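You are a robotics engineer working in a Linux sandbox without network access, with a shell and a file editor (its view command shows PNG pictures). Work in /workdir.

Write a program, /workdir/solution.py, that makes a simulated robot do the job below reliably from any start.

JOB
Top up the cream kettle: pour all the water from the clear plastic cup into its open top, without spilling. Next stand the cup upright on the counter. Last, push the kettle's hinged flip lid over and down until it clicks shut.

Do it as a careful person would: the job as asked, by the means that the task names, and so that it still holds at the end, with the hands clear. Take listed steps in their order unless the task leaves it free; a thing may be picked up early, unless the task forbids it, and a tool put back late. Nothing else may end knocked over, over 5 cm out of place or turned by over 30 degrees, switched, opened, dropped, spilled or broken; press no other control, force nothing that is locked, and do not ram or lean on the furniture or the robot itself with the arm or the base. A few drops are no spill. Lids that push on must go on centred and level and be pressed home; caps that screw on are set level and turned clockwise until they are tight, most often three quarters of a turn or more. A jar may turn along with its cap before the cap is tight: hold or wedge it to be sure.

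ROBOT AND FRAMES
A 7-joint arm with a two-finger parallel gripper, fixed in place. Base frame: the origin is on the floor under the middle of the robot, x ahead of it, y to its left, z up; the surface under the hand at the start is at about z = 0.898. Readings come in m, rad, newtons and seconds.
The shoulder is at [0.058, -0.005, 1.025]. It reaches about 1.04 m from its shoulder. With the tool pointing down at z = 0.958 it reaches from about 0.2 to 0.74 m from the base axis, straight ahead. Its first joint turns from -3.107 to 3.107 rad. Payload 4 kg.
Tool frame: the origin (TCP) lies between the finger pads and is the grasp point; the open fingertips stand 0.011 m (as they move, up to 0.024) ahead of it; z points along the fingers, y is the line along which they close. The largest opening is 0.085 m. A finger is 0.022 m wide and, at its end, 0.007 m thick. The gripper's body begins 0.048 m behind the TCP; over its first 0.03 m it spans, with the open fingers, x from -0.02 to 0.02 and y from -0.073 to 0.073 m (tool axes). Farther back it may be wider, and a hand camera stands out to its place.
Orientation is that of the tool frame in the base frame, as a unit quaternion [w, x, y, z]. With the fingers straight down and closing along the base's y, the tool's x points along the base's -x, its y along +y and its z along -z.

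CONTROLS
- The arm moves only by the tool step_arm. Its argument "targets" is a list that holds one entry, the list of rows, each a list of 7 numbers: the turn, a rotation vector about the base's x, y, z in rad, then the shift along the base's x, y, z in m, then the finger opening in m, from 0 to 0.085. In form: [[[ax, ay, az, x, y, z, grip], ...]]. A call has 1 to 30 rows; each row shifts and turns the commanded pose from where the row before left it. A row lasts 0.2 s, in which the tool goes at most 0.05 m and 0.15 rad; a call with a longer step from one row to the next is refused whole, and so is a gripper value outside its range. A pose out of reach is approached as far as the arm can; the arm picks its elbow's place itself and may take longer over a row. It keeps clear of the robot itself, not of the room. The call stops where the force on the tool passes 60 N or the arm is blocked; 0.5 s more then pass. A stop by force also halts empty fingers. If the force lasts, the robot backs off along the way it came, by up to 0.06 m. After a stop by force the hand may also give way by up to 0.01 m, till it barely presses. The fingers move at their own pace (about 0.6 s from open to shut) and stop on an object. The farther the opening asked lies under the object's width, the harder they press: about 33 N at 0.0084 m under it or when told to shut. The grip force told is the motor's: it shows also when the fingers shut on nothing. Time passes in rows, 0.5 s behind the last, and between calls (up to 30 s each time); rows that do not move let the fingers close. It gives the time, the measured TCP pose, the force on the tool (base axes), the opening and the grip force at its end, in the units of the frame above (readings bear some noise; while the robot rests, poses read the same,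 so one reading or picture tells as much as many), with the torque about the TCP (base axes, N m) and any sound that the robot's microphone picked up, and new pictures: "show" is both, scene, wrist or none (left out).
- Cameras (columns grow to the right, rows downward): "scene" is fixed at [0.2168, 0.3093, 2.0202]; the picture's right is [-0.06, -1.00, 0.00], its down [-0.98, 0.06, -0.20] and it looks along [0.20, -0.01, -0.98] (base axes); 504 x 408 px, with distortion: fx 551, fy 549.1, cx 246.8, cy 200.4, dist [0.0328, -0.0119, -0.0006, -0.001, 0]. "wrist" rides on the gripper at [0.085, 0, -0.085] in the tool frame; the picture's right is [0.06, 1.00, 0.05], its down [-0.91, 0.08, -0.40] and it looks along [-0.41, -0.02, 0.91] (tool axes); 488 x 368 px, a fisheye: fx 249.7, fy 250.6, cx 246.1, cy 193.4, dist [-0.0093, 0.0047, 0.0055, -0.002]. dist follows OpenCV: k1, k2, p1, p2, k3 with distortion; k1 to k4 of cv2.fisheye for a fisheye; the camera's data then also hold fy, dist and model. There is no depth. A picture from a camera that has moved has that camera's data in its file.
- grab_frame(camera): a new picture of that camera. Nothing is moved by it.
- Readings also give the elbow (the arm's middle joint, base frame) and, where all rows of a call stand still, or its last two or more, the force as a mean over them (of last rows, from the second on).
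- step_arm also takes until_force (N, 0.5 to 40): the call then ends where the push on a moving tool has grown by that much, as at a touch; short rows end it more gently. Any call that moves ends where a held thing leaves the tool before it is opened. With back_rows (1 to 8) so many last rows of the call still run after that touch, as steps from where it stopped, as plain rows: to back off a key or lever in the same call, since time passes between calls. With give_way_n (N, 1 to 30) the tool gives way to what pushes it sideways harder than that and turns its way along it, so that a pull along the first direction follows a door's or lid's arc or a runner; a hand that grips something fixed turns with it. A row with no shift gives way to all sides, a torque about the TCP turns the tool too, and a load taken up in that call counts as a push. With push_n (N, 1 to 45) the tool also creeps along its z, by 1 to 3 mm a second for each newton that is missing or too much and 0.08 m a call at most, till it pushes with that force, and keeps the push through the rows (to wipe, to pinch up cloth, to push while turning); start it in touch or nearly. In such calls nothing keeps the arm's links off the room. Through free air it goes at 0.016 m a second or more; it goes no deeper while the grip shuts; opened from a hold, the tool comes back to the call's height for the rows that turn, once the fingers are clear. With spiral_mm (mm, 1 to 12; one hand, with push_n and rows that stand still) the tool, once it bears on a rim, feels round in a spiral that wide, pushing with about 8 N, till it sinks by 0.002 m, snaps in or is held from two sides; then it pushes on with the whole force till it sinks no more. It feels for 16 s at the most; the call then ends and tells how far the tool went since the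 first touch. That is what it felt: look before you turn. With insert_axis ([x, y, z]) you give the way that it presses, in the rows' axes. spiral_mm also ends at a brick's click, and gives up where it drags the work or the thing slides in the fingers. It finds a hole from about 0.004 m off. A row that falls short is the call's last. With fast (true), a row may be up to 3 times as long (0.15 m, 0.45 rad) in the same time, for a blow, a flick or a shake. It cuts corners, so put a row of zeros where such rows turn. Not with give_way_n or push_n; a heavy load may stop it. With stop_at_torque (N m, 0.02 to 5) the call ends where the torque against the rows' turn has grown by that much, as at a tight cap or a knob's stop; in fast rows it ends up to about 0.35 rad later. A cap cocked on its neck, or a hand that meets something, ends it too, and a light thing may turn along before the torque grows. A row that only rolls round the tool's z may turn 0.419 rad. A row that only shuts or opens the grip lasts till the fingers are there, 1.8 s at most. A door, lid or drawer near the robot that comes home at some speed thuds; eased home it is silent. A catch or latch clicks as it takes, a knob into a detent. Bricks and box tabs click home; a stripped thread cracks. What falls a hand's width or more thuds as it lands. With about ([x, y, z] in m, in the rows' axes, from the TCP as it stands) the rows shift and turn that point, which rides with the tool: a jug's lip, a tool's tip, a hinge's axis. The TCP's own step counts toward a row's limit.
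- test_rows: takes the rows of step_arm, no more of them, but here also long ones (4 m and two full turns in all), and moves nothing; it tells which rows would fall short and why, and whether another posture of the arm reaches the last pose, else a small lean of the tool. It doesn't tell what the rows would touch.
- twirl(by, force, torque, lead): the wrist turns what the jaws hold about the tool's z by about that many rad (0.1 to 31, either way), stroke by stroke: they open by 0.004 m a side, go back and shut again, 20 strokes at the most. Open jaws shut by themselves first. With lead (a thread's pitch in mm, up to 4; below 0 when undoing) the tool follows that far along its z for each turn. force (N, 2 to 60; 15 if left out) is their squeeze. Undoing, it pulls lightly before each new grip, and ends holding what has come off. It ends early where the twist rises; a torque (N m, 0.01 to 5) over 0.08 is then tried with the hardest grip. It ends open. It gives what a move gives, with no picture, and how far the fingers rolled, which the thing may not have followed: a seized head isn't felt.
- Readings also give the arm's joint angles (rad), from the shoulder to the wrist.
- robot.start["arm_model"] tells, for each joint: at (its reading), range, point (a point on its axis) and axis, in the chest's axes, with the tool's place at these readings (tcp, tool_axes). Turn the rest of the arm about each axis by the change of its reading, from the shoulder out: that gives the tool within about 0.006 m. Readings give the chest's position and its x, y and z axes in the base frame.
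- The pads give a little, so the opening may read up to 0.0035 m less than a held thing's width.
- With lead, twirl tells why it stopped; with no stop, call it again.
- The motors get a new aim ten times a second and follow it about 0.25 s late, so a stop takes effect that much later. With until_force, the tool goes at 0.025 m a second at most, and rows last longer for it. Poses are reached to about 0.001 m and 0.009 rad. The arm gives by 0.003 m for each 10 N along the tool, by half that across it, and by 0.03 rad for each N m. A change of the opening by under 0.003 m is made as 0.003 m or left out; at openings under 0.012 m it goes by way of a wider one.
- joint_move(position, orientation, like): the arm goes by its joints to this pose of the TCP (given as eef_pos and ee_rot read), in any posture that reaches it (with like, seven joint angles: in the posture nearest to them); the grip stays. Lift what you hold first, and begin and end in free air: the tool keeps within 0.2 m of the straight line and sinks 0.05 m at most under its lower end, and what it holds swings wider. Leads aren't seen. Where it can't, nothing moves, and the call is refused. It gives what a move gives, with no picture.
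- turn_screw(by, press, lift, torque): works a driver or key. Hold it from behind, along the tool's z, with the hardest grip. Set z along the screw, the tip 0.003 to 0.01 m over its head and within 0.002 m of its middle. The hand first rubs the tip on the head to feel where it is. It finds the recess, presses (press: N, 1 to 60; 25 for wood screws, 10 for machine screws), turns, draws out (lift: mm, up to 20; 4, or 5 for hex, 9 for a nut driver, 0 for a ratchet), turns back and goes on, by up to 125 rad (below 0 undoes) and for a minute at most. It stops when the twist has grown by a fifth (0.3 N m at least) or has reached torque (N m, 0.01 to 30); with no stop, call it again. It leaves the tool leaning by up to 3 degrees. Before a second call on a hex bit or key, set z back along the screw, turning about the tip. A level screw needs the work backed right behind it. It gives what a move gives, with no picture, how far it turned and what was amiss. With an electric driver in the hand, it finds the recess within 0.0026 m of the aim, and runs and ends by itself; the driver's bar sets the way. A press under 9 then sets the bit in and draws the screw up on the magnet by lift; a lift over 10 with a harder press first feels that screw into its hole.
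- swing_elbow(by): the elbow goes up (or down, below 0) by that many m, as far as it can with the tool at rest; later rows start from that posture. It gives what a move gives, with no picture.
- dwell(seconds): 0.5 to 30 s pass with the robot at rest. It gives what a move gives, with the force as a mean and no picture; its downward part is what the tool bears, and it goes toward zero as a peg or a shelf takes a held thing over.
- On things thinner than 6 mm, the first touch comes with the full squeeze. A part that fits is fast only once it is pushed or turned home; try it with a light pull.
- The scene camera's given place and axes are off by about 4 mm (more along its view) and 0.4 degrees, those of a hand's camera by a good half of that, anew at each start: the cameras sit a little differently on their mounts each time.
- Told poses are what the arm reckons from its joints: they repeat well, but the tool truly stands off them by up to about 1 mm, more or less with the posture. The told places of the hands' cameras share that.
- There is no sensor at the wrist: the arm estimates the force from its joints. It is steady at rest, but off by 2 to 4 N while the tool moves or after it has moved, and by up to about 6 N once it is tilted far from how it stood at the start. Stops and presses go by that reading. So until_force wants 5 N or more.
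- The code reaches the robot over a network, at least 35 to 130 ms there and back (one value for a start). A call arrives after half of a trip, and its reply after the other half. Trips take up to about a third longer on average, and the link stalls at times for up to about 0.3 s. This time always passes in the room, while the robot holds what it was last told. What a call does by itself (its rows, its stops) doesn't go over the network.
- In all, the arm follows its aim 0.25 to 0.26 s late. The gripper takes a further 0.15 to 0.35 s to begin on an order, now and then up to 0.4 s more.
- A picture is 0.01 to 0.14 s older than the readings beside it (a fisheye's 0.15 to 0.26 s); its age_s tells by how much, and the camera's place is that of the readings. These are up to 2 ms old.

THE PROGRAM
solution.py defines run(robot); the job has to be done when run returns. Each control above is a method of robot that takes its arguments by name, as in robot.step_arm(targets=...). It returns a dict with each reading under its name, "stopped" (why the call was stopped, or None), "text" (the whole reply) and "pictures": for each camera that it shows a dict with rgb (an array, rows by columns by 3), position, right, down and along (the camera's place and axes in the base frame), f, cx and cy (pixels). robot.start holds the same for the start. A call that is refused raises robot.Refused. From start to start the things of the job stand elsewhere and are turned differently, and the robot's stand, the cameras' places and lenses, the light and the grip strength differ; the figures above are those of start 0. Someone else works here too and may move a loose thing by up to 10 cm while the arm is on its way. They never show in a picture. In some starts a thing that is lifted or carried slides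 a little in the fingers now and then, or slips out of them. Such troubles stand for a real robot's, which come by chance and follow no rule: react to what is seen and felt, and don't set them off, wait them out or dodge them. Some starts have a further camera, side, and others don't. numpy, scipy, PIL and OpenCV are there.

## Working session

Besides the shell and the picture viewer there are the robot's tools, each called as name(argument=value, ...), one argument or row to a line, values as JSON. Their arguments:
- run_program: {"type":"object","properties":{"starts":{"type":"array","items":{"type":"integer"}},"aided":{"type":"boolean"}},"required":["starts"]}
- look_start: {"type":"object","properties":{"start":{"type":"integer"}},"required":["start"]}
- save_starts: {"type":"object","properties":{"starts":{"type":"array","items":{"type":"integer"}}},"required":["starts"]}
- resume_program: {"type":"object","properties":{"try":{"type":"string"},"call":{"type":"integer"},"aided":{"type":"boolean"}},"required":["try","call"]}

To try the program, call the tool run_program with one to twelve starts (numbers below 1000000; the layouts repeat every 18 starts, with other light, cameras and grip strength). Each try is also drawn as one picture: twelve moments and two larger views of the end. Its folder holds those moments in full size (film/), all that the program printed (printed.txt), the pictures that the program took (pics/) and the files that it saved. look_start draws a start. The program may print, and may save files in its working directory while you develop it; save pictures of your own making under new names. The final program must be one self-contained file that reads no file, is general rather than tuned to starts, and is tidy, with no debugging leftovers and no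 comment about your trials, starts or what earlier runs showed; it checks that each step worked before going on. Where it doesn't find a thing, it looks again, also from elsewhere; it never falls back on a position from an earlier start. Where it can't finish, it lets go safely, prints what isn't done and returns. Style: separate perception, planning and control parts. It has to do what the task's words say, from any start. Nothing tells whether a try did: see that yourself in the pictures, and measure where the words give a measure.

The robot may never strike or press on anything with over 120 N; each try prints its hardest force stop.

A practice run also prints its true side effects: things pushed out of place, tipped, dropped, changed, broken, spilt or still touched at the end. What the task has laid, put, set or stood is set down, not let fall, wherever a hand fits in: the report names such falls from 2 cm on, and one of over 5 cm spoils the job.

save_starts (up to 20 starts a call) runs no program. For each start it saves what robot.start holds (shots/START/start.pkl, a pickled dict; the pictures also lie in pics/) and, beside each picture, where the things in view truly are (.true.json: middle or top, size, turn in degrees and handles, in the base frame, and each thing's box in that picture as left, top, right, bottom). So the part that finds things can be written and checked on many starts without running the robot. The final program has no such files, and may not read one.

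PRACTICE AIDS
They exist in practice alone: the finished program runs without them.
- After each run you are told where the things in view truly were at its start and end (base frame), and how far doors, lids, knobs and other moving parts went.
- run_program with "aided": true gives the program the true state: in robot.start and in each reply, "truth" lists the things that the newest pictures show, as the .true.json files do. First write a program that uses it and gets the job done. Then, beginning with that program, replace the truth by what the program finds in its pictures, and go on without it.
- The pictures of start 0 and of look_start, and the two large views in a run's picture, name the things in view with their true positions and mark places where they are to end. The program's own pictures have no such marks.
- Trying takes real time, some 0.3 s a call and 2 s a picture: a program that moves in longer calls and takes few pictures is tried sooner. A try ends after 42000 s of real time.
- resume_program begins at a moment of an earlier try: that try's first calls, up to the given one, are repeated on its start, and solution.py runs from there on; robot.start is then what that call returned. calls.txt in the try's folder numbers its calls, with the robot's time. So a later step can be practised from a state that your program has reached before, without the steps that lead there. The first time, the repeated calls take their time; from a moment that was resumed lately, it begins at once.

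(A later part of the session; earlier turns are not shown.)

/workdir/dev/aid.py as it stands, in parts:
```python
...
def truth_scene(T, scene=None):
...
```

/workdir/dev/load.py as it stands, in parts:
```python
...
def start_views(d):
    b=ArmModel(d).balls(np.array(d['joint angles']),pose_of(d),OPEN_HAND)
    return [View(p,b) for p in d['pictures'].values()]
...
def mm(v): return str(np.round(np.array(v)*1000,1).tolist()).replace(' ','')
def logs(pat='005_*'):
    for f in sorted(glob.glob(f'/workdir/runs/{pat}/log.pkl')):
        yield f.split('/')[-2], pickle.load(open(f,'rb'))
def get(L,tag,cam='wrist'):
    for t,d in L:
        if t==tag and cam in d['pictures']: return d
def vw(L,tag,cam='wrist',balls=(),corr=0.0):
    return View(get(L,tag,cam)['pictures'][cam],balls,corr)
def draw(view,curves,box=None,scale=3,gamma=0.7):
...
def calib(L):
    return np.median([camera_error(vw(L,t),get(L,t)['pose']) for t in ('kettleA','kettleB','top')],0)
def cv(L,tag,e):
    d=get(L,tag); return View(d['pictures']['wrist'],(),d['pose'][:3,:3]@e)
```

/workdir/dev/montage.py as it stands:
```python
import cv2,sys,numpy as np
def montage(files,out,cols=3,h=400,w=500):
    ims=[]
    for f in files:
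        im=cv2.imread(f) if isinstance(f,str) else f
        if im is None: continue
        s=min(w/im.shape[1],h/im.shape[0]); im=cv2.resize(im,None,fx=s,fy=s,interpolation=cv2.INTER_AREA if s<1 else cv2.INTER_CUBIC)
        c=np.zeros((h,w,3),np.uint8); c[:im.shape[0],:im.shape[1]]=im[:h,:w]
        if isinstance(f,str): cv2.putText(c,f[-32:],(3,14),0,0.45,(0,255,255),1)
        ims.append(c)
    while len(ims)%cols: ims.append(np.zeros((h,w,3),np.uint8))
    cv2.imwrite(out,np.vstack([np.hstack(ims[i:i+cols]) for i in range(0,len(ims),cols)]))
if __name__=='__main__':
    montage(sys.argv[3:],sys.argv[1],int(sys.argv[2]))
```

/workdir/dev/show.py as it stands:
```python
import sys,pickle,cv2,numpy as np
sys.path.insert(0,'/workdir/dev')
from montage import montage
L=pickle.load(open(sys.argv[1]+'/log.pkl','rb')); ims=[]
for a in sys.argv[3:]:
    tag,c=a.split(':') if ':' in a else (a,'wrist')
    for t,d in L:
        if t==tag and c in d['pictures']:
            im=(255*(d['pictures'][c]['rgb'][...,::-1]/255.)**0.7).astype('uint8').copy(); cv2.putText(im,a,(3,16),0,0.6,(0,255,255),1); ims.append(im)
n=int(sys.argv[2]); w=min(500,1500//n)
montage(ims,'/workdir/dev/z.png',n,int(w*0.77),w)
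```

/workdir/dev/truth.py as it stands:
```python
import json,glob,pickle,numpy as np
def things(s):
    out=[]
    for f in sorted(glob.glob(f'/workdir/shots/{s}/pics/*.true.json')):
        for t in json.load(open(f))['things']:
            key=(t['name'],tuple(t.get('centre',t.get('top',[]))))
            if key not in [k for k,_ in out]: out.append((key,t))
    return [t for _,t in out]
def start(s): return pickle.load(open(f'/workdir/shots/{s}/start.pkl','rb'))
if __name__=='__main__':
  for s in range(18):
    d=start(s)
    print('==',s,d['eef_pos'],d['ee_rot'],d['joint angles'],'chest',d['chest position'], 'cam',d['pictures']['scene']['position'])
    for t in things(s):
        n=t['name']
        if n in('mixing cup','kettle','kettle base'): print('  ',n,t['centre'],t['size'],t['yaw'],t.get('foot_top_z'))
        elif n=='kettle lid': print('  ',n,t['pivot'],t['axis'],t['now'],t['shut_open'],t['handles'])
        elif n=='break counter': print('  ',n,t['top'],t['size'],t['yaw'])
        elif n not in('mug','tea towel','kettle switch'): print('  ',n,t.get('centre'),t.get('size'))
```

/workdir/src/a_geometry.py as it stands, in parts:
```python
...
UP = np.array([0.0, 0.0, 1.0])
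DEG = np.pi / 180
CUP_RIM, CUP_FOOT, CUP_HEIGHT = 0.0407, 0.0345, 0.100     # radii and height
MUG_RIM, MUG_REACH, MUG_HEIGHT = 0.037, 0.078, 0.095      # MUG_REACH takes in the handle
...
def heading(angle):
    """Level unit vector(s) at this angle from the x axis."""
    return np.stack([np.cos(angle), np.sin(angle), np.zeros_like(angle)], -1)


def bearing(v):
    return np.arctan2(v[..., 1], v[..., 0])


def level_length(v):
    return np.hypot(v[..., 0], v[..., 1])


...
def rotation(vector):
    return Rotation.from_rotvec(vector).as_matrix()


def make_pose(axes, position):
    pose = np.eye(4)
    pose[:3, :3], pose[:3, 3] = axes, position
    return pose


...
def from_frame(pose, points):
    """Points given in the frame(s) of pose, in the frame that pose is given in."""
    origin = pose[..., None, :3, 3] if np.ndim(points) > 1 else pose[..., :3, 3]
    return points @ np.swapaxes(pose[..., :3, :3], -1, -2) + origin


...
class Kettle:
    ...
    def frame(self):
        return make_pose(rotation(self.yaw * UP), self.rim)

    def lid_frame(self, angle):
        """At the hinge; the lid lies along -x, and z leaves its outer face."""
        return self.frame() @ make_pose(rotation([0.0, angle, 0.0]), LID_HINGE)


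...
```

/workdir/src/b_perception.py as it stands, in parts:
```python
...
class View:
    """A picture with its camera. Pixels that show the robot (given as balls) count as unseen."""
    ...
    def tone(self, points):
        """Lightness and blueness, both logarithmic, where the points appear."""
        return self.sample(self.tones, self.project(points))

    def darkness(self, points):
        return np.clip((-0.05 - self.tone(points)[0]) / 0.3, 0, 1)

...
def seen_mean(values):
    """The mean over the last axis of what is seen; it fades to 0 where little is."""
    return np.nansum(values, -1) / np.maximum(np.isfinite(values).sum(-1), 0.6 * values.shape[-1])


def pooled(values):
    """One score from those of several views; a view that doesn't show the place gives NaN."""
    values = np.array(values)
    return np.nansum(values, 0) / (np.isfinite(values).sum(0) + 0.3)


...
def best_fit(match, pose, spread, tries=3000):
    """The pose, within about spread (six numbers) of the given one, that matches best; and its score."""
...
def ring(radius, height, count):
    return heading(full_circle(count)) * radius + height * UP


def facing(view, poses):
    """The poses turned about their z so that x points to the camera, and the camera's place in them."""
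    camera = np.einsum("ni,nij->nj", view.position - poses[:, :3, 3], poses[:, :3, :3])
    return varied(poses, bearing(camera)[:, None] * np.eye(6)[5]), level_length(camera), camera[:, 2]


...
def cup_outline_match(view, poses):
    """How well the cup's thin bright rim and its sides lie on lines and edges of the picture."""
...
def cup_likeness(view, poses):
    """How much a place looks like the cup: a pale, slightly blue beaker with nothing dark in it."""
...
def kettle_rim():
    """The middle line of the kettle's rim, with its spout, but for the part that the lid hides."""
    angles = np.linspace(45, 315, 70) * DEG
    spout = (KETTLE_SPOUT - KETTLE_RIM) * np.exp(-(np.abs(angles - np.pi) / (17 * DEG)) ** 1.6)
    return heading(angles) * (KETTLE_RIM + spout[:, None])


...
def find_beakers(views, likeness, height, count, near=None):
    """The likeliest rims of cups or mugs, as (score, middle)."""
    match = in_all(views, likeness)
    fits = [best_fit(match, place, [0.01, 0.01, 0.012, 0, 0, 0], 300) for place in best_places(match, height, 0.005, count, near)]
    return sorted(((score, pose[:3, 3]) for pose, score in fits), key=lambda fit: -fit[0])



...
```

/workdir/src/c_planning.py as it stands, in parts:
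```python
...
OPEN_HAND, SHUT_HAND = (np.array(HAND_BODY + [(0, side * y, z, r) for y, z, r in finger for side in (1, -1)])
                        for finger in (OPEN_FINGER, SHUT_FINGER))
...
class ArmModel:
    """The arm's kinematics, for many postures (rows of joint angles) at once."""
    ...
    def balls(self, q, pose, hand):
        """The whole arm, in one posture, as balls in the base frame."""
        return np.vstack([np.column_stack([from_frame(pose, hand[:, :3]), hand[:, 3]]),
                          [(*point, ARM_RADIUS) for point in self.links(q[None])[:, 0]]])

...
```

```bash
cd /workdir && cat > dev/t.py <<'EOF'
from load import *
ims=[]
for n,L in logs():
    sc=truth_scene(L[0][1]['truth']); k=sc.kettle; e=calib(L)
    hold=np.linalg.inv(get(L,'in')['pose'])@make_pose(rotation(UP*bearing(get(L,'in')['pose'][:3,2])),sc.cup); h0=hold
    out=[]
    for tag in ('grip','lifted','crest','carried','p40','p80','poured','righted','back','down'):
        v=cv(L,tag,e); d=get(L,tag)
        p,s=best_fit(lambda P:cup_outline_match(v,P),d['pose']@hold,[0.01,0.003,0.02,0.03,0.15,0])
        hold=np.linalg.inv(d['pose'])@p
        t=[t for t in d['truth'] if t['name']=='mixing cup'][0]
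        r=np.linalg.inv(h0)@hold
        out+=['\n   ' if tag=='p80' else '',tag,mm(from_frame(p,-0.05*UP)-t['centre']),'%.0f/%.0f'%(np.arccos(p[2,2])/DEG,t['tilt']),'%.2f'%s]
        if tag in('crest','carried','p80','poured') and n[9:] in('2','3','8','13'): ims.append(draw(v,[(from_frame(p,ring(CUP_RIM,0,32)),(0,0,255)),(from_frame(k.frame(),kettle_rim()[::2]),(0,255,0))],None,1))
    print(n,*out)
montage(ims,'/workdir/dev/z.png',4,290,385)
EOF
cd dev && python3 t.py
```

```text
005_start0  grip [-0.8,0.2,-0.1] 0/0 0.77  lifted [-0.2,-0.4,-0.2] 0/1 0.77  crest [-1.3,0.1,-0.2] 1/1 0.61  carried [-0.3,-0.4,-1.0] 1/1 0.64  p40 [-0.8,0.4,0.3] 40/40 0.54 
    p80 [-0.2,-0.1,-0.3] 81/81 0.46  poured [-0.3,-1.6,-1.3] 108/108 0.46  righted [-0.8,-0.8,-1.2] 1/1 0.64  back [-1.2,0.2,-0.6] 0/0 0.76  down [-0.3,-0.3,-1.1] 0/0 0.77
005_start13  grip [-1.3,1.0,-0.2] 1/0 0.72  lifted [-0.3,1.1,-0.2] 1/0 0.72  crest [-0.1,1.3,1.2] 0/0 0.58  carried [-1.7,-0.1,0.1] 1/1 0.59  p40 [-1.0,0.5,0.6] 40/40 0.68 
    p80 [-1.5,-0.6,1.2] 81/80 0.58  poured [-0.3,-1.6,0.8] 108/108 0.38  righted [-1.2,0.3,0.3] 0/0 0.57  back [-1.2,1.3,-0.1] 0/1 0.67  down [-0.2,0.5,0.2] 0/0 0.70
005_start2  grip [-1.6,1.0,0.3] 0/0 0.78  lifted [-1.0,1.3,0.5] 1/1 0.77  crest [-0.7,-0.6,0.2] 1/0 0.55  carried [-1.5,-0.1,0.3] 1/0 0.68  p40 [-1.8,-0.8,1.4] 41/40 0.72 
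    p80 [-2.3,-0.1,0.6] 80/80 0.53  poured [1.9,4.4,-1.0] 106/108 0.36  righted [-2.0,-0.1,0.7] 1/0 0.69  back [-1.1,0.8,0.7] 1/1 0.76  down [-1.6,0.6,0.1] 1/0 0.77
005_start3  grip [-0.9,-1.1,-0.1] 1/0 0.72  lifted [-0.5,-0.3,0.4] 0/0 0.72  crest [-0.5,-1.1,-0.1] 1/1 0.58  carried [-0.1,-0.6,-0.5] 1/1 0.57  p40 [-0.1,0.2,-0.4] 39/39 0.55 
    p80 [0.2,-0.4,0.4] 80/79 0.47  poured [-0.3,-1.4,-0.5] 108/108 0.42  righted [-1.3,-0.2,0.2] 1/1 0.58  back [-1.2,-1.1,-0.3] 1/1 0.70  down [-0.8,-0.7,-0.1] 0/1 0.70
005_start5  grip [-0.8,1.0,0.2] 1/0 0.76  lifted [-0.5,0.3,0.1] 1/0 0.76  crest [-1.0,-0.2,0.4] 1/0 0.54  carried [-1.4,0.8,0.2] 2/1 0.59  p40 [-0.7,0.9,0.4] 40/40 0.52 
    p80 [-1.2,0.2,-0.3] 80/80 0.44  poured [-1.2,0.9,-0.5] 108/108 0.48  righted [-1.6,0.4,0.1] 2/1 0.53  back [0.3,0.5,-0.3] 1/1 0.75  down [-0.1,0.7,-0.6] 1/1 0.75
005_start8  grip [-0.2,0.7,0.7] 0/0 0.77  lifted [-0.3,0.8,0.0] 1/1 0.77  crest [-0.9,-0.4,1.2] 1/1 0.55  carried [-1.5,-0.2,1.5] 2/1 0.64  p40 [-0.4,0.1,1.3] 41/40 0.62 
    p80 [0.6,0.8,-1.6] 79/80 0.56  poured [1.0,3.3,-0.1] 108/108 0.42  righted [-1.1,-0.8,1.6] 1/1 0.58  back [-0.7,0.5,0.2] 1/1 0.72  down [-1.0,0.6,0.7] 1/0 0.76
```

View /workdir/dev/z.png

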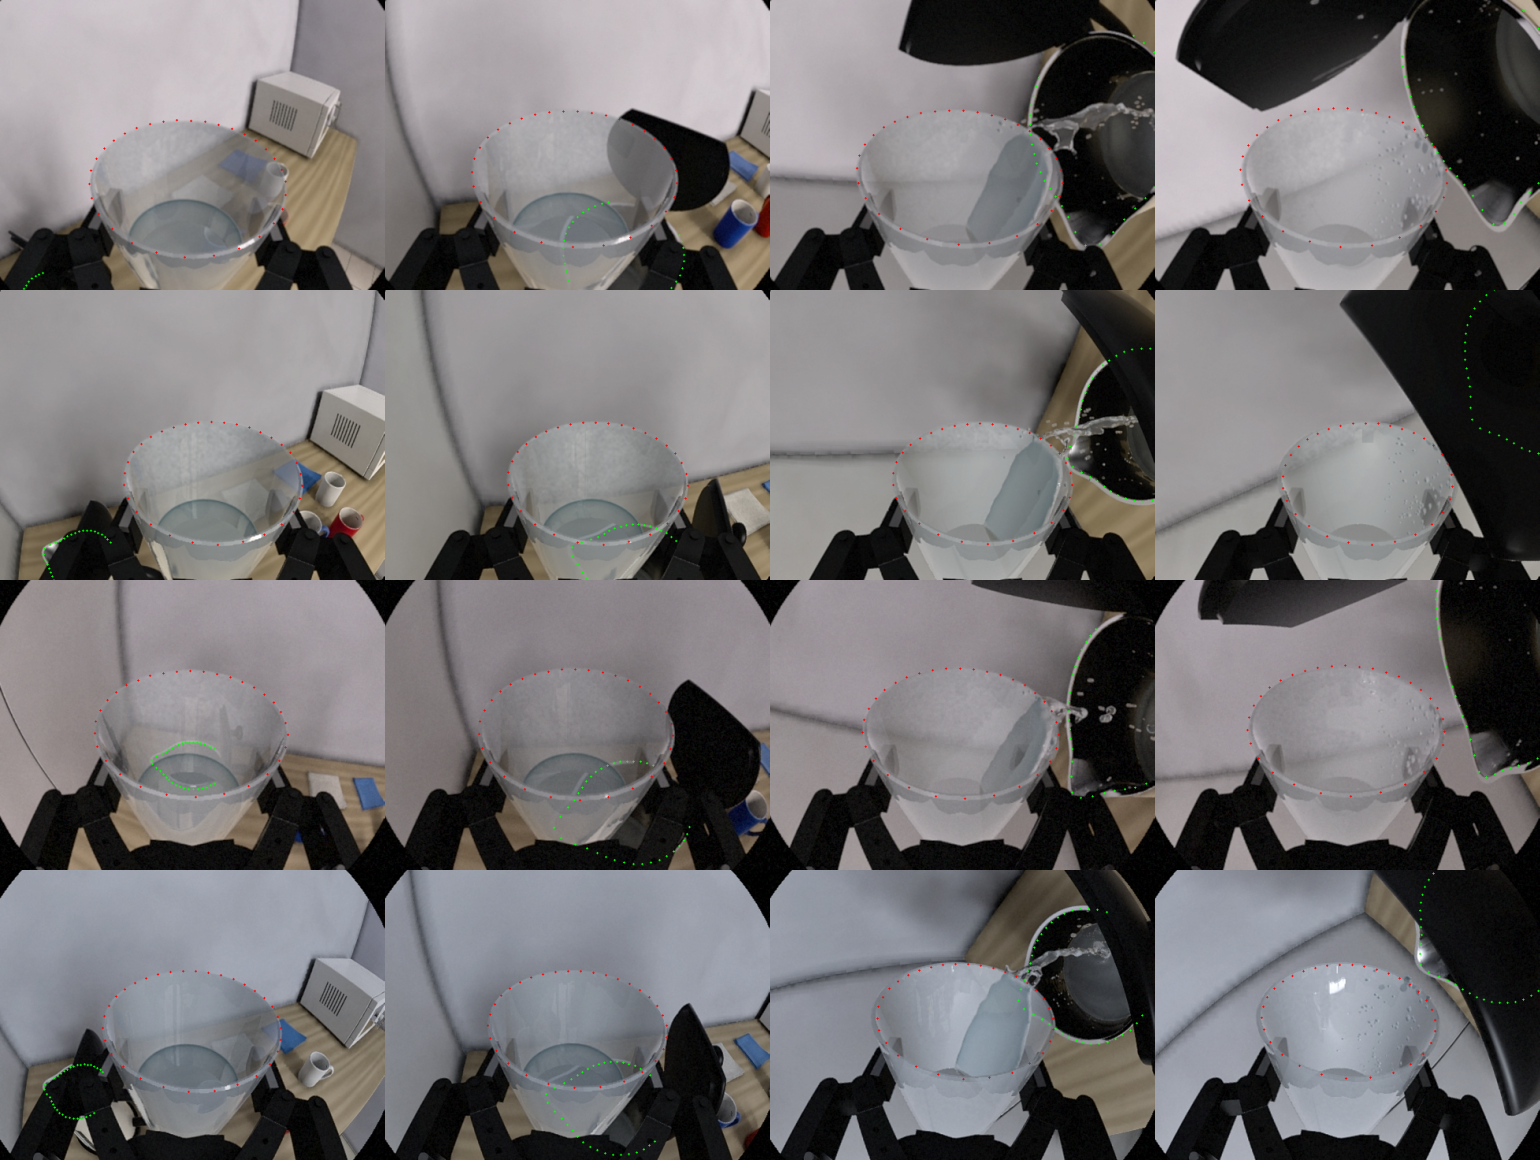

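```bash
cd /workdir && cat >> dev/load.py <<'EOF'
def all_views(L,tag,e,hand=OPEN_HAND):
    M=ArmModel(L[0][1]); out=[]
    for t,d in L:
        if t==tag:
            for c,p in d['pictures'].items(): out.append(View(p,M.balls(d['q'],d['pose'],hand),d['pose'][:3,:3]@e if c=='wrist' else 0.0))
    return out
def label(sc,p):
    d=[level_length(p-m) for m in sc.mugs]
    if min(d)<0.03: return 'M%.0f'%(1000*min(d))
    if level_length(p-sc.cup)<0.03: return 'C%.0f'%(1000*level_length(p-sc.cup))
    if level_length(p-sc.kettle.rim)<0.15: return 'k'
    return 'x'
EOF
cat > dev/t.py <<'EOF'
from load import *
for n,L in logs():
    sc=truth_scene(things(int(n[9:])%18)); e=calib(L)
    for V in (all_views(L,'top',e),all_views(L,'top',e)+start_views(L[0][1])+all_views(L,'kettleA',e)):
        t=time.time(); ms=find_beakers(V,mug_likeness,sc.counter+MUG_HEIGHT,7)
        print(n,len(V),' '.join('%.2f/%s'%(a,label(sc,b)) for a,b in ms),'%.1f'%(time.time()-t))
for s in range(0,36):
    d=start(s); sc=truth_scene(things(s)); V=start_views(d)
    ms=find_beakers(V,mug_likeness,sc.counter+MUG_HEIGHT,7)
    print(s,len(V),len(sc.mugs),' '.join('%.2f/%s'%(a,label(sc,b)) for a,b in ms))
EOF
cd dev && python3 t.py
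```

```text
005_start0 2 0.55/M4 0.53/M5 0.48/M4 0.27/k 0.26/k 0.25/k 0.23/x 0.9
005_start0 6 0.51/M6 0.49/M9 0.47/M4 0.26/x 0.24/k 0.24/x 0.23/x 2.5
005_start13 3 0.58/M14 0.55/M8 0.55/M9 0.27/x 0.26/x 0.23/x 0.22/x 1.3
005_start13 9 0.64/M11 0.55/M9 0.54/M8 0.28/x 0.27/x 0.25/x 0.25/x 3.7
005_start2 3 0.57/M3 0.56/M2 0.29/x 0.27/x 0.25/x 0.24/k 0.20/k 1.2
005_start2 9 0.56/M2 0.51/M12 0.43/M2 0.29/x 0.28/x 0.26/x 0.23/x 3.6
005_start3 3 0.60/M6 0.59/M10 0.53/M9 0.26/x 0.26/k 0.25/x 0.22/x 1.2
005_start3 9 0.69/M6 0.65/M6 0.63/M6 0.28/x 0.26/x 0.24/x 0.22/x 3.5
005_start5 3 0.57/x 0.44/M5 0.42/x 0.29/x 0.28/x 0.27/k 0.25/x 1.3
005_start5 9 0.68/x 0.49/M5 0.49/x 0.30/x 0.29/x 0.26/x 0.24/k 3.6
005_start8 3 0.58/M4 0.50/M9 0.49/M2 0.27/x 0.24/x 0.23/x 0.21/k 1.2
005_start8 9 0.56/M5 0.55/M9 0.50/M6 0.28/x 0.25/x 0.25/x 0.24/x 3.3
0 2 3 0.54/M8 0.49/M6 0.45/M8 0.32/k 0.30/x 0.24/k 0.24/x
1 3 3 0.45/M8 0.32/M20 0.32/M5 0.29/x 0.28/x 0.27/C6 0.27/k
2 3 3 0.54/M1 0.51/M12 0.28/x 0.27/k 0.26/x 0.25/x 0.24/x
3 3 3 0.63/M6 0.63/M6 0.56/M5 0.24/x 0.24/x 0.24/x 0.23/x
4 2 3 0.58/M7 0.40/M6 0.30/k 0.26/k 0.25/x 0.25/k 0.23/x
5 3 1 0.59/x 0.57/x 0.38/M5 0.30/x 0.25/x 0.24/k 0.22/x
6 3 2 0.60/x 0.52/M6 0.40/M6 0.29/k 0.26/x 0.24/k 0.23/x
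7 3 3 0.66/M3 0.59/M4 0.59/M1 0.38/x 0.34/x 0.29/x 0.23/x
8 3 3 0.62/M5 0.50/M4 0.49/M10 0.29/x 0.25/x 0.25/x 0.23/x
9 3 2 0.52/M8 0.49/M10 0.27/x 0.25/k 0.24/x 0.21/x 0.20/k
10 3 3 0.54/M9 0.51/M8 0.40/M5 0.29/x 0.28/k 0.26/x 0.24/x
11 3 3 0.46/M7 0.41/M5 0.38/M5 0.32/x 0.24/x 0.24/x 0.24/x
12 3 3 0.47/M5 0.45/M2 0.43/M6 0.25/x 0.25/x 0.24/x 0.24/x
13 3 3 0.57/M11 0.47/M9 0.42/M8 0.33/x 0.27/x 0.26/x 0.23/x
14 2 3 0.65/M3 0.55/M2 0.52/M5 0.34/x 0.27/x 0.26/x 0.22/x
15 2 3 0.59/M6 0.57/M10 0.55/M6 0.35/k 0.33/C3 0.25/k 0.23/x
16 2 3 0.62/M3 0.55/M2 0.52/M14 0.30/x 0.29/x 0.26/k 0.25/x
17 3 3 0.54/M3 0.48/M14 0.39/M5 0.28/x 0.26/x 0.25/x 0.24/x
18 2 3 0.61/M2 0.60/M4 0.59/M1 0.32/k 0.29/k 0.25/k 0.25/k
19 3 3 0.47/M3 0.36/M7 0.30/M4 0.28/k 0.26/x 0.25/x 0.24/x
20 3 3 0.61/M4 0.59/M4 0.58/M4 0.30/x 0.28/x 0.25/x 0.24/x
21 3 3 0.49/M1 0.47/M4 0.45/M2 0.33/x 0.30/x 0.30/C6 0.28/k
22 3 3 0.50/M6 0.42/M5 0.41/M3 0.26/x 0.26/x 0.24/k 0.24/x
23 3 1 0.57/x 0.42/M6 0.30/x 0.29/k 0.26/k 0.24/x 0.23/x
24 2 2 0.56/M2 0.54/M2 0.27/k 0.26/x 0.26/k 0.25/k 0.23/x
25 3 3 0.59/M1 0.53/M2 0.32/M7 0.26/x 0.25/x 0.25/x 0.24/x
26 3 3 0.62/M1 0.39/M8 0.39/M11 0.30/x 0.23/x 0.22/k 0.21/x
27 3 2 0.59/M4 0.32/M8 0.27/k 0.23/x 0.22/k 0.21/x 0.21/x
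28 3 3 0.54/M7 0.46/M5 0.39/M8 0.28/k 0.27/C10 0.26/x 0.25/x
29 3 3 0.51/M12 0.49/M4 0.47/M6 0.27/x 0.26/x 0.24/k 0.23/x
30 3 3 0.57/M3 0.55/M21 0.54/M2 0.24/k 0.23/C6 0.23/x 0.22/k
31 3 3 0.54/M5 0.41/M6 0.40/M5 0.29/x 0.26/x 0.25/k 0.24/k
32 2 3 0.63/M8 0.52/M0 0.50/M3 0.29/x 0.27/k 0.26/x 0.26/C10
33 3 3 0.46/M3 0.45/M2 0.42/M1 0.29/k 0.27/x 0.26/k 0.24/x
34 2 3 0.55/M1 0.52/M5 0.40/M5 0.31/k 0.30/x 0.27/C7 0.27/x
35 2 3 0.60/M3 0.53/M2 0.47/M12 0.35/k 0.25/x 0.22/x 0.22/x
```

```bash
cd /workdir && cat > dev/t.py <<'EOF'
from load import *
R=np.random.default_rng(1)
for n,L in logs():
    sc=truth_scene(things(int(n[9:])%18)); e=calib(L)
    o=[]
    for tag in ('top','hover','before','near'):
        V=all_views(L,tag,e); v=V[-1]
        f=lambda c:best_fit(lambda P:cup_outline_match(v,P),make_pose(np.eye(3),[c[0],c[1],sc.cup[2]]),[0.015,0.015,0.005,0,0,0],1500)
        p,s=f(sc.cup); S=[f(sc.cup+heading(R.uniform(0,7))*R.uniform(0.03,0.1)) for i in range(14)]+[f(m) for m in sc.mugs]
        b=max(S,key=lambda x:x[1])
        cs=find_beakers(V,cup_likeness,sc.cup[2],2)
        print(n,tag,'true %.2f/%.2f'%(s,cup_likeness(v,p[None])[0]),'false %.2f/%.2f %s'%(b[1],cup_likeness(v,b[0][None])[0],label(sc,b[0][:3,3])),' '.join('%.2f/%s'%(a,label(sc,b)) for a,b in cs))
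EOF
cd dev && python3 t.py
```

```text
005_start0 top true 0.79/0.57 false 0.70/-0.23 M5 0.59/C3 0.44/x
005_start0 hover true 0.81/0.47 false 0.54/-0.19 M5 0.59/C3 0.25/x
005_start0 before true 0.69/0.49 false 0.45/-0.20 M5 0.41/C3 0.31/x
005_start0 near true 0.75/0.49 false 0.47/-0.25 M7 0.43/C3 0.43/x
005_start13 top true 0.77/0.57 false 0.41/-0.44 M7 0.60/C3 0.54/x
005_start13 hover true 0.71/0.52 false 0.49/-0.12 M9 0.58/C5 0.26/x
005_start13 before true 0.66/0.47 false 0.44/-2.17 M6 0.40/C4 0.30/x
005_start13 near true 0.66/0.34 false 0.45/-2.06 M5 0.33/C2 0.31/x
005_start2 top true 0.77/0.58 false 0.40/-0.44 M4 0.61/C1 0.32/x
005_start2 hover true 0.77/0.66 false 0.66/-0.04 M13 0.60/C4 0.36/x
005_start2 before true 0.69/0.39 false 0.51/-1.99 M9 0.36/C6 0.28/x
005_start2 near true 0.72/0.42 false 0.57/-0.17 M22 0.29/x 0.28/x
005_start3 top true 0.75/0.57 false 0.51/-0.70 M6 0.58/C1 0.52/x
005_start3 hover true 0.83/0.63 false 0.42/-0.64 M3 0.66/C3 0.54/x
005_start3 before true 0.74/0.67 false 0.61/-0.96 M8 0.57/C2 0.17/x
005_start3 near true 0.73/0.62 false 0.44/nan M6 0.58/C2 0.19/x
005_start5 top true 0.72/0.52 false 0.48/-0.40 M6 0.49/C1 0.47/x
005_start5 hover true 0.77/0.73 false 0.55/-0.77 M7 0.60/C2 0.19/x
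005_start5 before true 0.72/0.65 false 0.51/-0.86 M7 0.54/C3 0.26/x
005_start5 near true 0.75/0.68 false 0.60/-0.79 M16 0.60/C3 0.19/x
005_start8 top true 0.78/0.61 false 0.63/0.14 M3 0.64/C2 0.54/x
005_start8 hover true 0.83/0.71 false 0.71/-0.03 M9 0.65/C1 0.35/x
005_start8 before true 0.71/0.32 false 0.57/-0.07 M11 0.36/C1 0.19/x
005_start8 near true 0.80/0.44 false 0.61/-0.22 M20 0.39/C3 0.22/x
```

```bash
cd /workdir && cat > dev/t.py <<'EOF'
from load import *
print(sorted({t['now'] for s in range(36) for t in things(s) if t['name']=='kettle lid'}))
def tint(v,p):
    p=facing(v,p[None])[0]
    low=v.tone(from_frame(p,np.vstack([ring(0.02,-0.085,8),ring(0.01,-0.085,4)])))[1]
    wall=v.tone(from_frame(p,heading(np.linspace(110,250,9)*DEG)*CUP_RIM*0.97-0.02*UP))[1]
    return np.nanmedian(low),np.nanmedian(wall)
ims=[]
for n,L in logs():
    sc=truth_scene(things(int(n[9:])%18)); e=calib(L); k=sc.kettle
    hold=np.linalg.inv(get(L,'in')['pose'])@make_pose(rotation(UP*bearing(get(L,'in')['pose'][:3,2])),sc.cup)
    o=[]
    for tag in ('lifted','crest','carried','righted','back'):
        v=cv(L,tag,e); d=get(L,tag)
        p,s=best_fit(lambda P:cup_outline_match(v,P),d['pose']@hold,[0.01,0.003,0.02,0.03,0.15,0]); hold=np.linalg.inv(d['pose'])@p
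        o+=[tag,np.array(tint(v,p))]
        if tag in('carried','righted'): ims.append(draw(v,[(from_frame(p,ring(0.02,-0.085,8)),(0,0,255)),(from_frame(p,ring(CUP_RIM,0,32)),(0,255,0))],(250,200),1))
    print(n,*o)
    for tag in('kettleA','lid1','shut'):
        V=all_views(L,tag,e); A=np.arange(0,121,8)*DEG
        pts=np.array([(-0.095,y,0.003) for y in(-.03,0,.03)]+[(-0.075,y,0.003) for y in(-.045,0,.045)])
        S=pooled([seen_mean(v.darkness(from_frame(np.array([k.lid_frame(a) for a in A]),pts))) for v in V])
        print('    ',tag,(S*100).astype(int),[t['now'] for t in get(L,tag)['truth'] if t['name']=='kettle lid'])
montage(ims[0::2]+ims[1::2]+[draw(vw(L,t),[],None,1) for t in('lid1','end') for n,L in logs()],'/workdir/dev/z.png',6,200,250)
EOF
cd dev && python3 t.py
```

```text
[81.8, 81.9, 82.0]
005_start0 lifted [0.13 0.05] crest [0.12 0.09] carried [0.14 0.09] righted [0.08 0.09] back [0.09 0.05]
     kettleA [67 48 41 36 54 71 72 70 71 65 86 51 41 19 20 19] [82.0]
     lid1 [67 67 67 67 54 38 34 47 42 30 21 21 21 12  0  4] [2.9]
     shut [86 86 86 86 86 86 72 67 61 52 45 33 25 19 20 20] [-0.0]
005_start13 lifted [ 0.   -0.07] crest [0.02 0.01] carried [0.01 0.  ] righted [-0.02  0.  ] back [-0.03 -0.05]
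     kettleA [88 83 69 66 65 72 77 72 75 90 90 68 72 57 36 25] [82.0]
     lid1 [68 73 72 64 58 68 74 63 68 56 45 54 42 62 50 38] [2.7]
     shut [90 85 75 76 68 67 62 57 55 51 45 50 45 40 33 22] [-0.0]
005_start2 lifted [ 0.03 -0.07] crest [0.03 0.01] carried [0.02 0.01] righted [-0.    0.01] back [-0.01 -0.08]
     kettleA [90 72 59 57 54 51 49 57 52 46 60 40 40 25 20  5] [82.0]
     lid1 [77 85 75 65 73 70 54 53 43 51 40 31 40 33 10  5] [2.9]
     shut [90 79 67 63 57 56 50 48 42 39 38 44 43 37 28 19] [-0.0]
005_start3 lifted [-0.02 -0.04] crest [0.01 0.  ] carried [0.02 0.  ] righted [-0.02  0.  ] back [-0.01 -0.03]
     kettleA [85 74 78 80 76 79 72 59 52 71 90 70 56 60 47 38] [82.0]
     lid1 [60 60 60 60 55 50 47 54 54 48 33 17 39 55 52 51] [2.9]
     shut [88 75 68 65 61 57 56 52 50 41 41 38 47 54 44 41] [-0.0]
005_start5 lifted [0.12 0.05] crest [0.1  0.09] carried [0.06 0.09] righted [0.07 0.1 ] back [0.09 0.05]
     kettleA [54 39 29 33 44 45 45 54 67 68 90 66 53 45 31 18] [81.8]
     lid1 [90 80 80 80 77 72 56 56 44 50 30 31 40 39 16  5] [2.9]
     shut [90 74 65 63 59 53 55 52 49 47 38 35 30 30 23 15] [-0.0]
005_start8 lifted [0.12 0.09] crest [0.14 0.13] carried [0.12 0.13] righted [0.11 0.13] back [0.11 0.09]
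     kettleA [90 87 82 72 77 74 68 73 65 72 69 61 46 27 28 40] [82.0]
     lid1 [85 77 85 77 58 53 48 47 44 53 40 40 33 22 16 15] [2.8]
     shut [90 90 80 74 67 62 62 53 48 48 37 25 23 29 21 18] [-0.0]
```

View /workdir/dev/z.png

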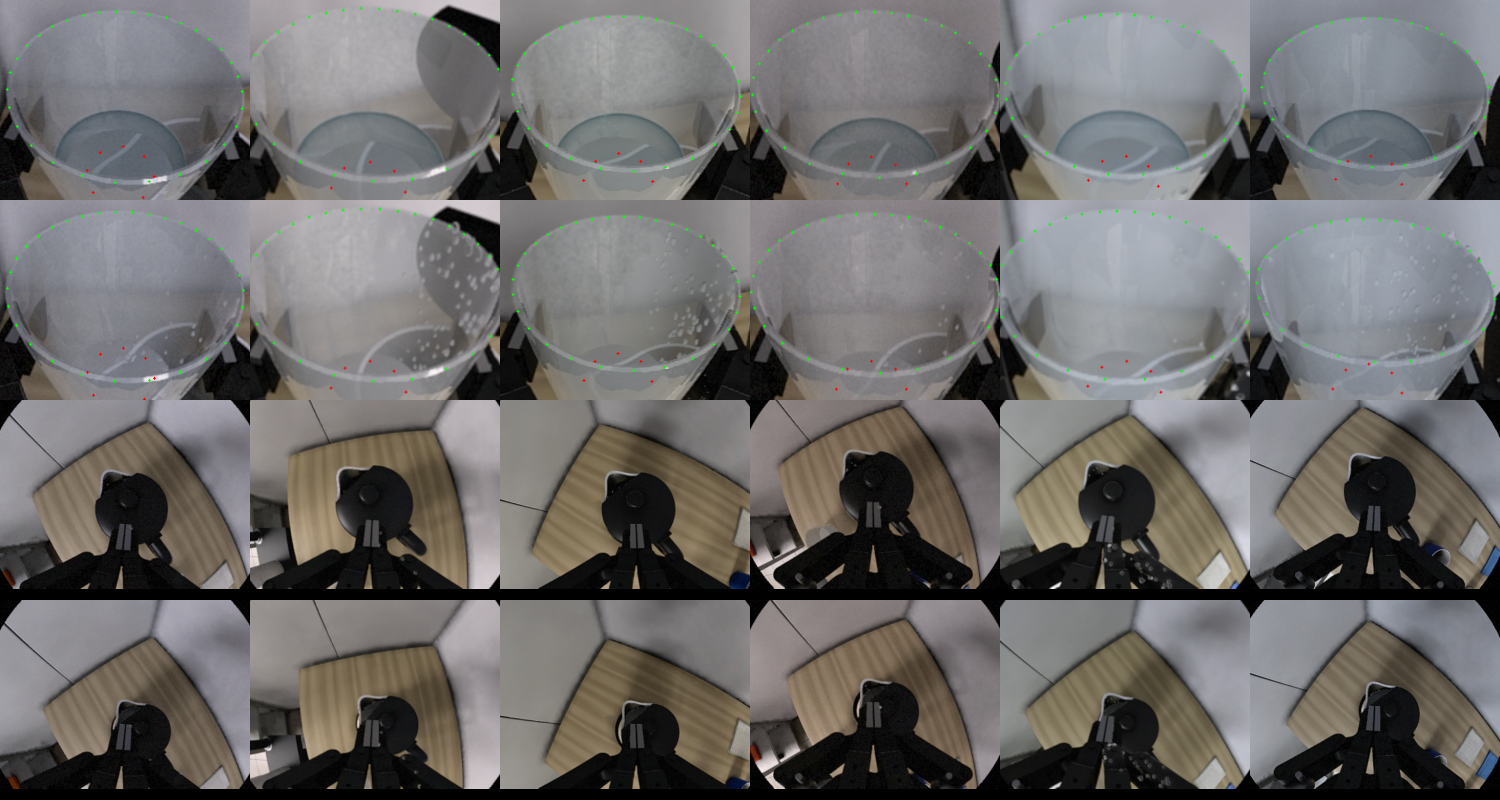

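```bash
cd /workdir && python3 dev/show.py runs/005_start5 3 p40 p80 poured p40:side poured:side poured:scene; grep -h -E "^(lip|grasp)" runs/005_*/trace.txt
```

```text
grasp 340.0 10.0 [ 1.59  0.54 -0.34  2.16 -2.19 -1.82  0.27]
lip [0.114 0.109 0.097 0.085 0.069 0.065 0.06  0.057 0.057 0.057 0.057]
grasp 310.0 10.0 [ 0.77  0.57 -0.35  2.14 -1.9  -1.73  0.37]
lip [0.114 0.109 0.093 0.063 0.058 0.053 0.047 0.04  0.033 0.03  0.03 ]
grasp 320.0 10.0 [ 1.25  0.54 -0.33  2.14 -2.18 -1.82  0.29]
lip [0.159 0.143 0.096 0.081 0.081 0.081 0.081 0.081 0.081 0.081 0.078]
grasp 20.0 10.0 [ 1.41  0.48 -0.41  2.31 -1.44 -1.53  0.41]
lip [0.114 0.109 0.097 0.086 0.069 0.065 0.06  0.054 0.048 0.04  0.036]
grasp 310.0 10.0 [ 1.41  0.51  0.14  2.21 -2.21 -1.59  0.39]
lip [0.114 0.11  0.1   0.087 0.078 0.076 0.076 0.069 0.064 0.058 0.053]
grasp 330.0 10.0 [ 1.19  0.61 -0.7   2.27 -2.24 -1.93  0.05]
lip [0.135 0.109 0.096 0.076 0.076 0.076 0.076 0.076 0.076 0.076 0.076]
```

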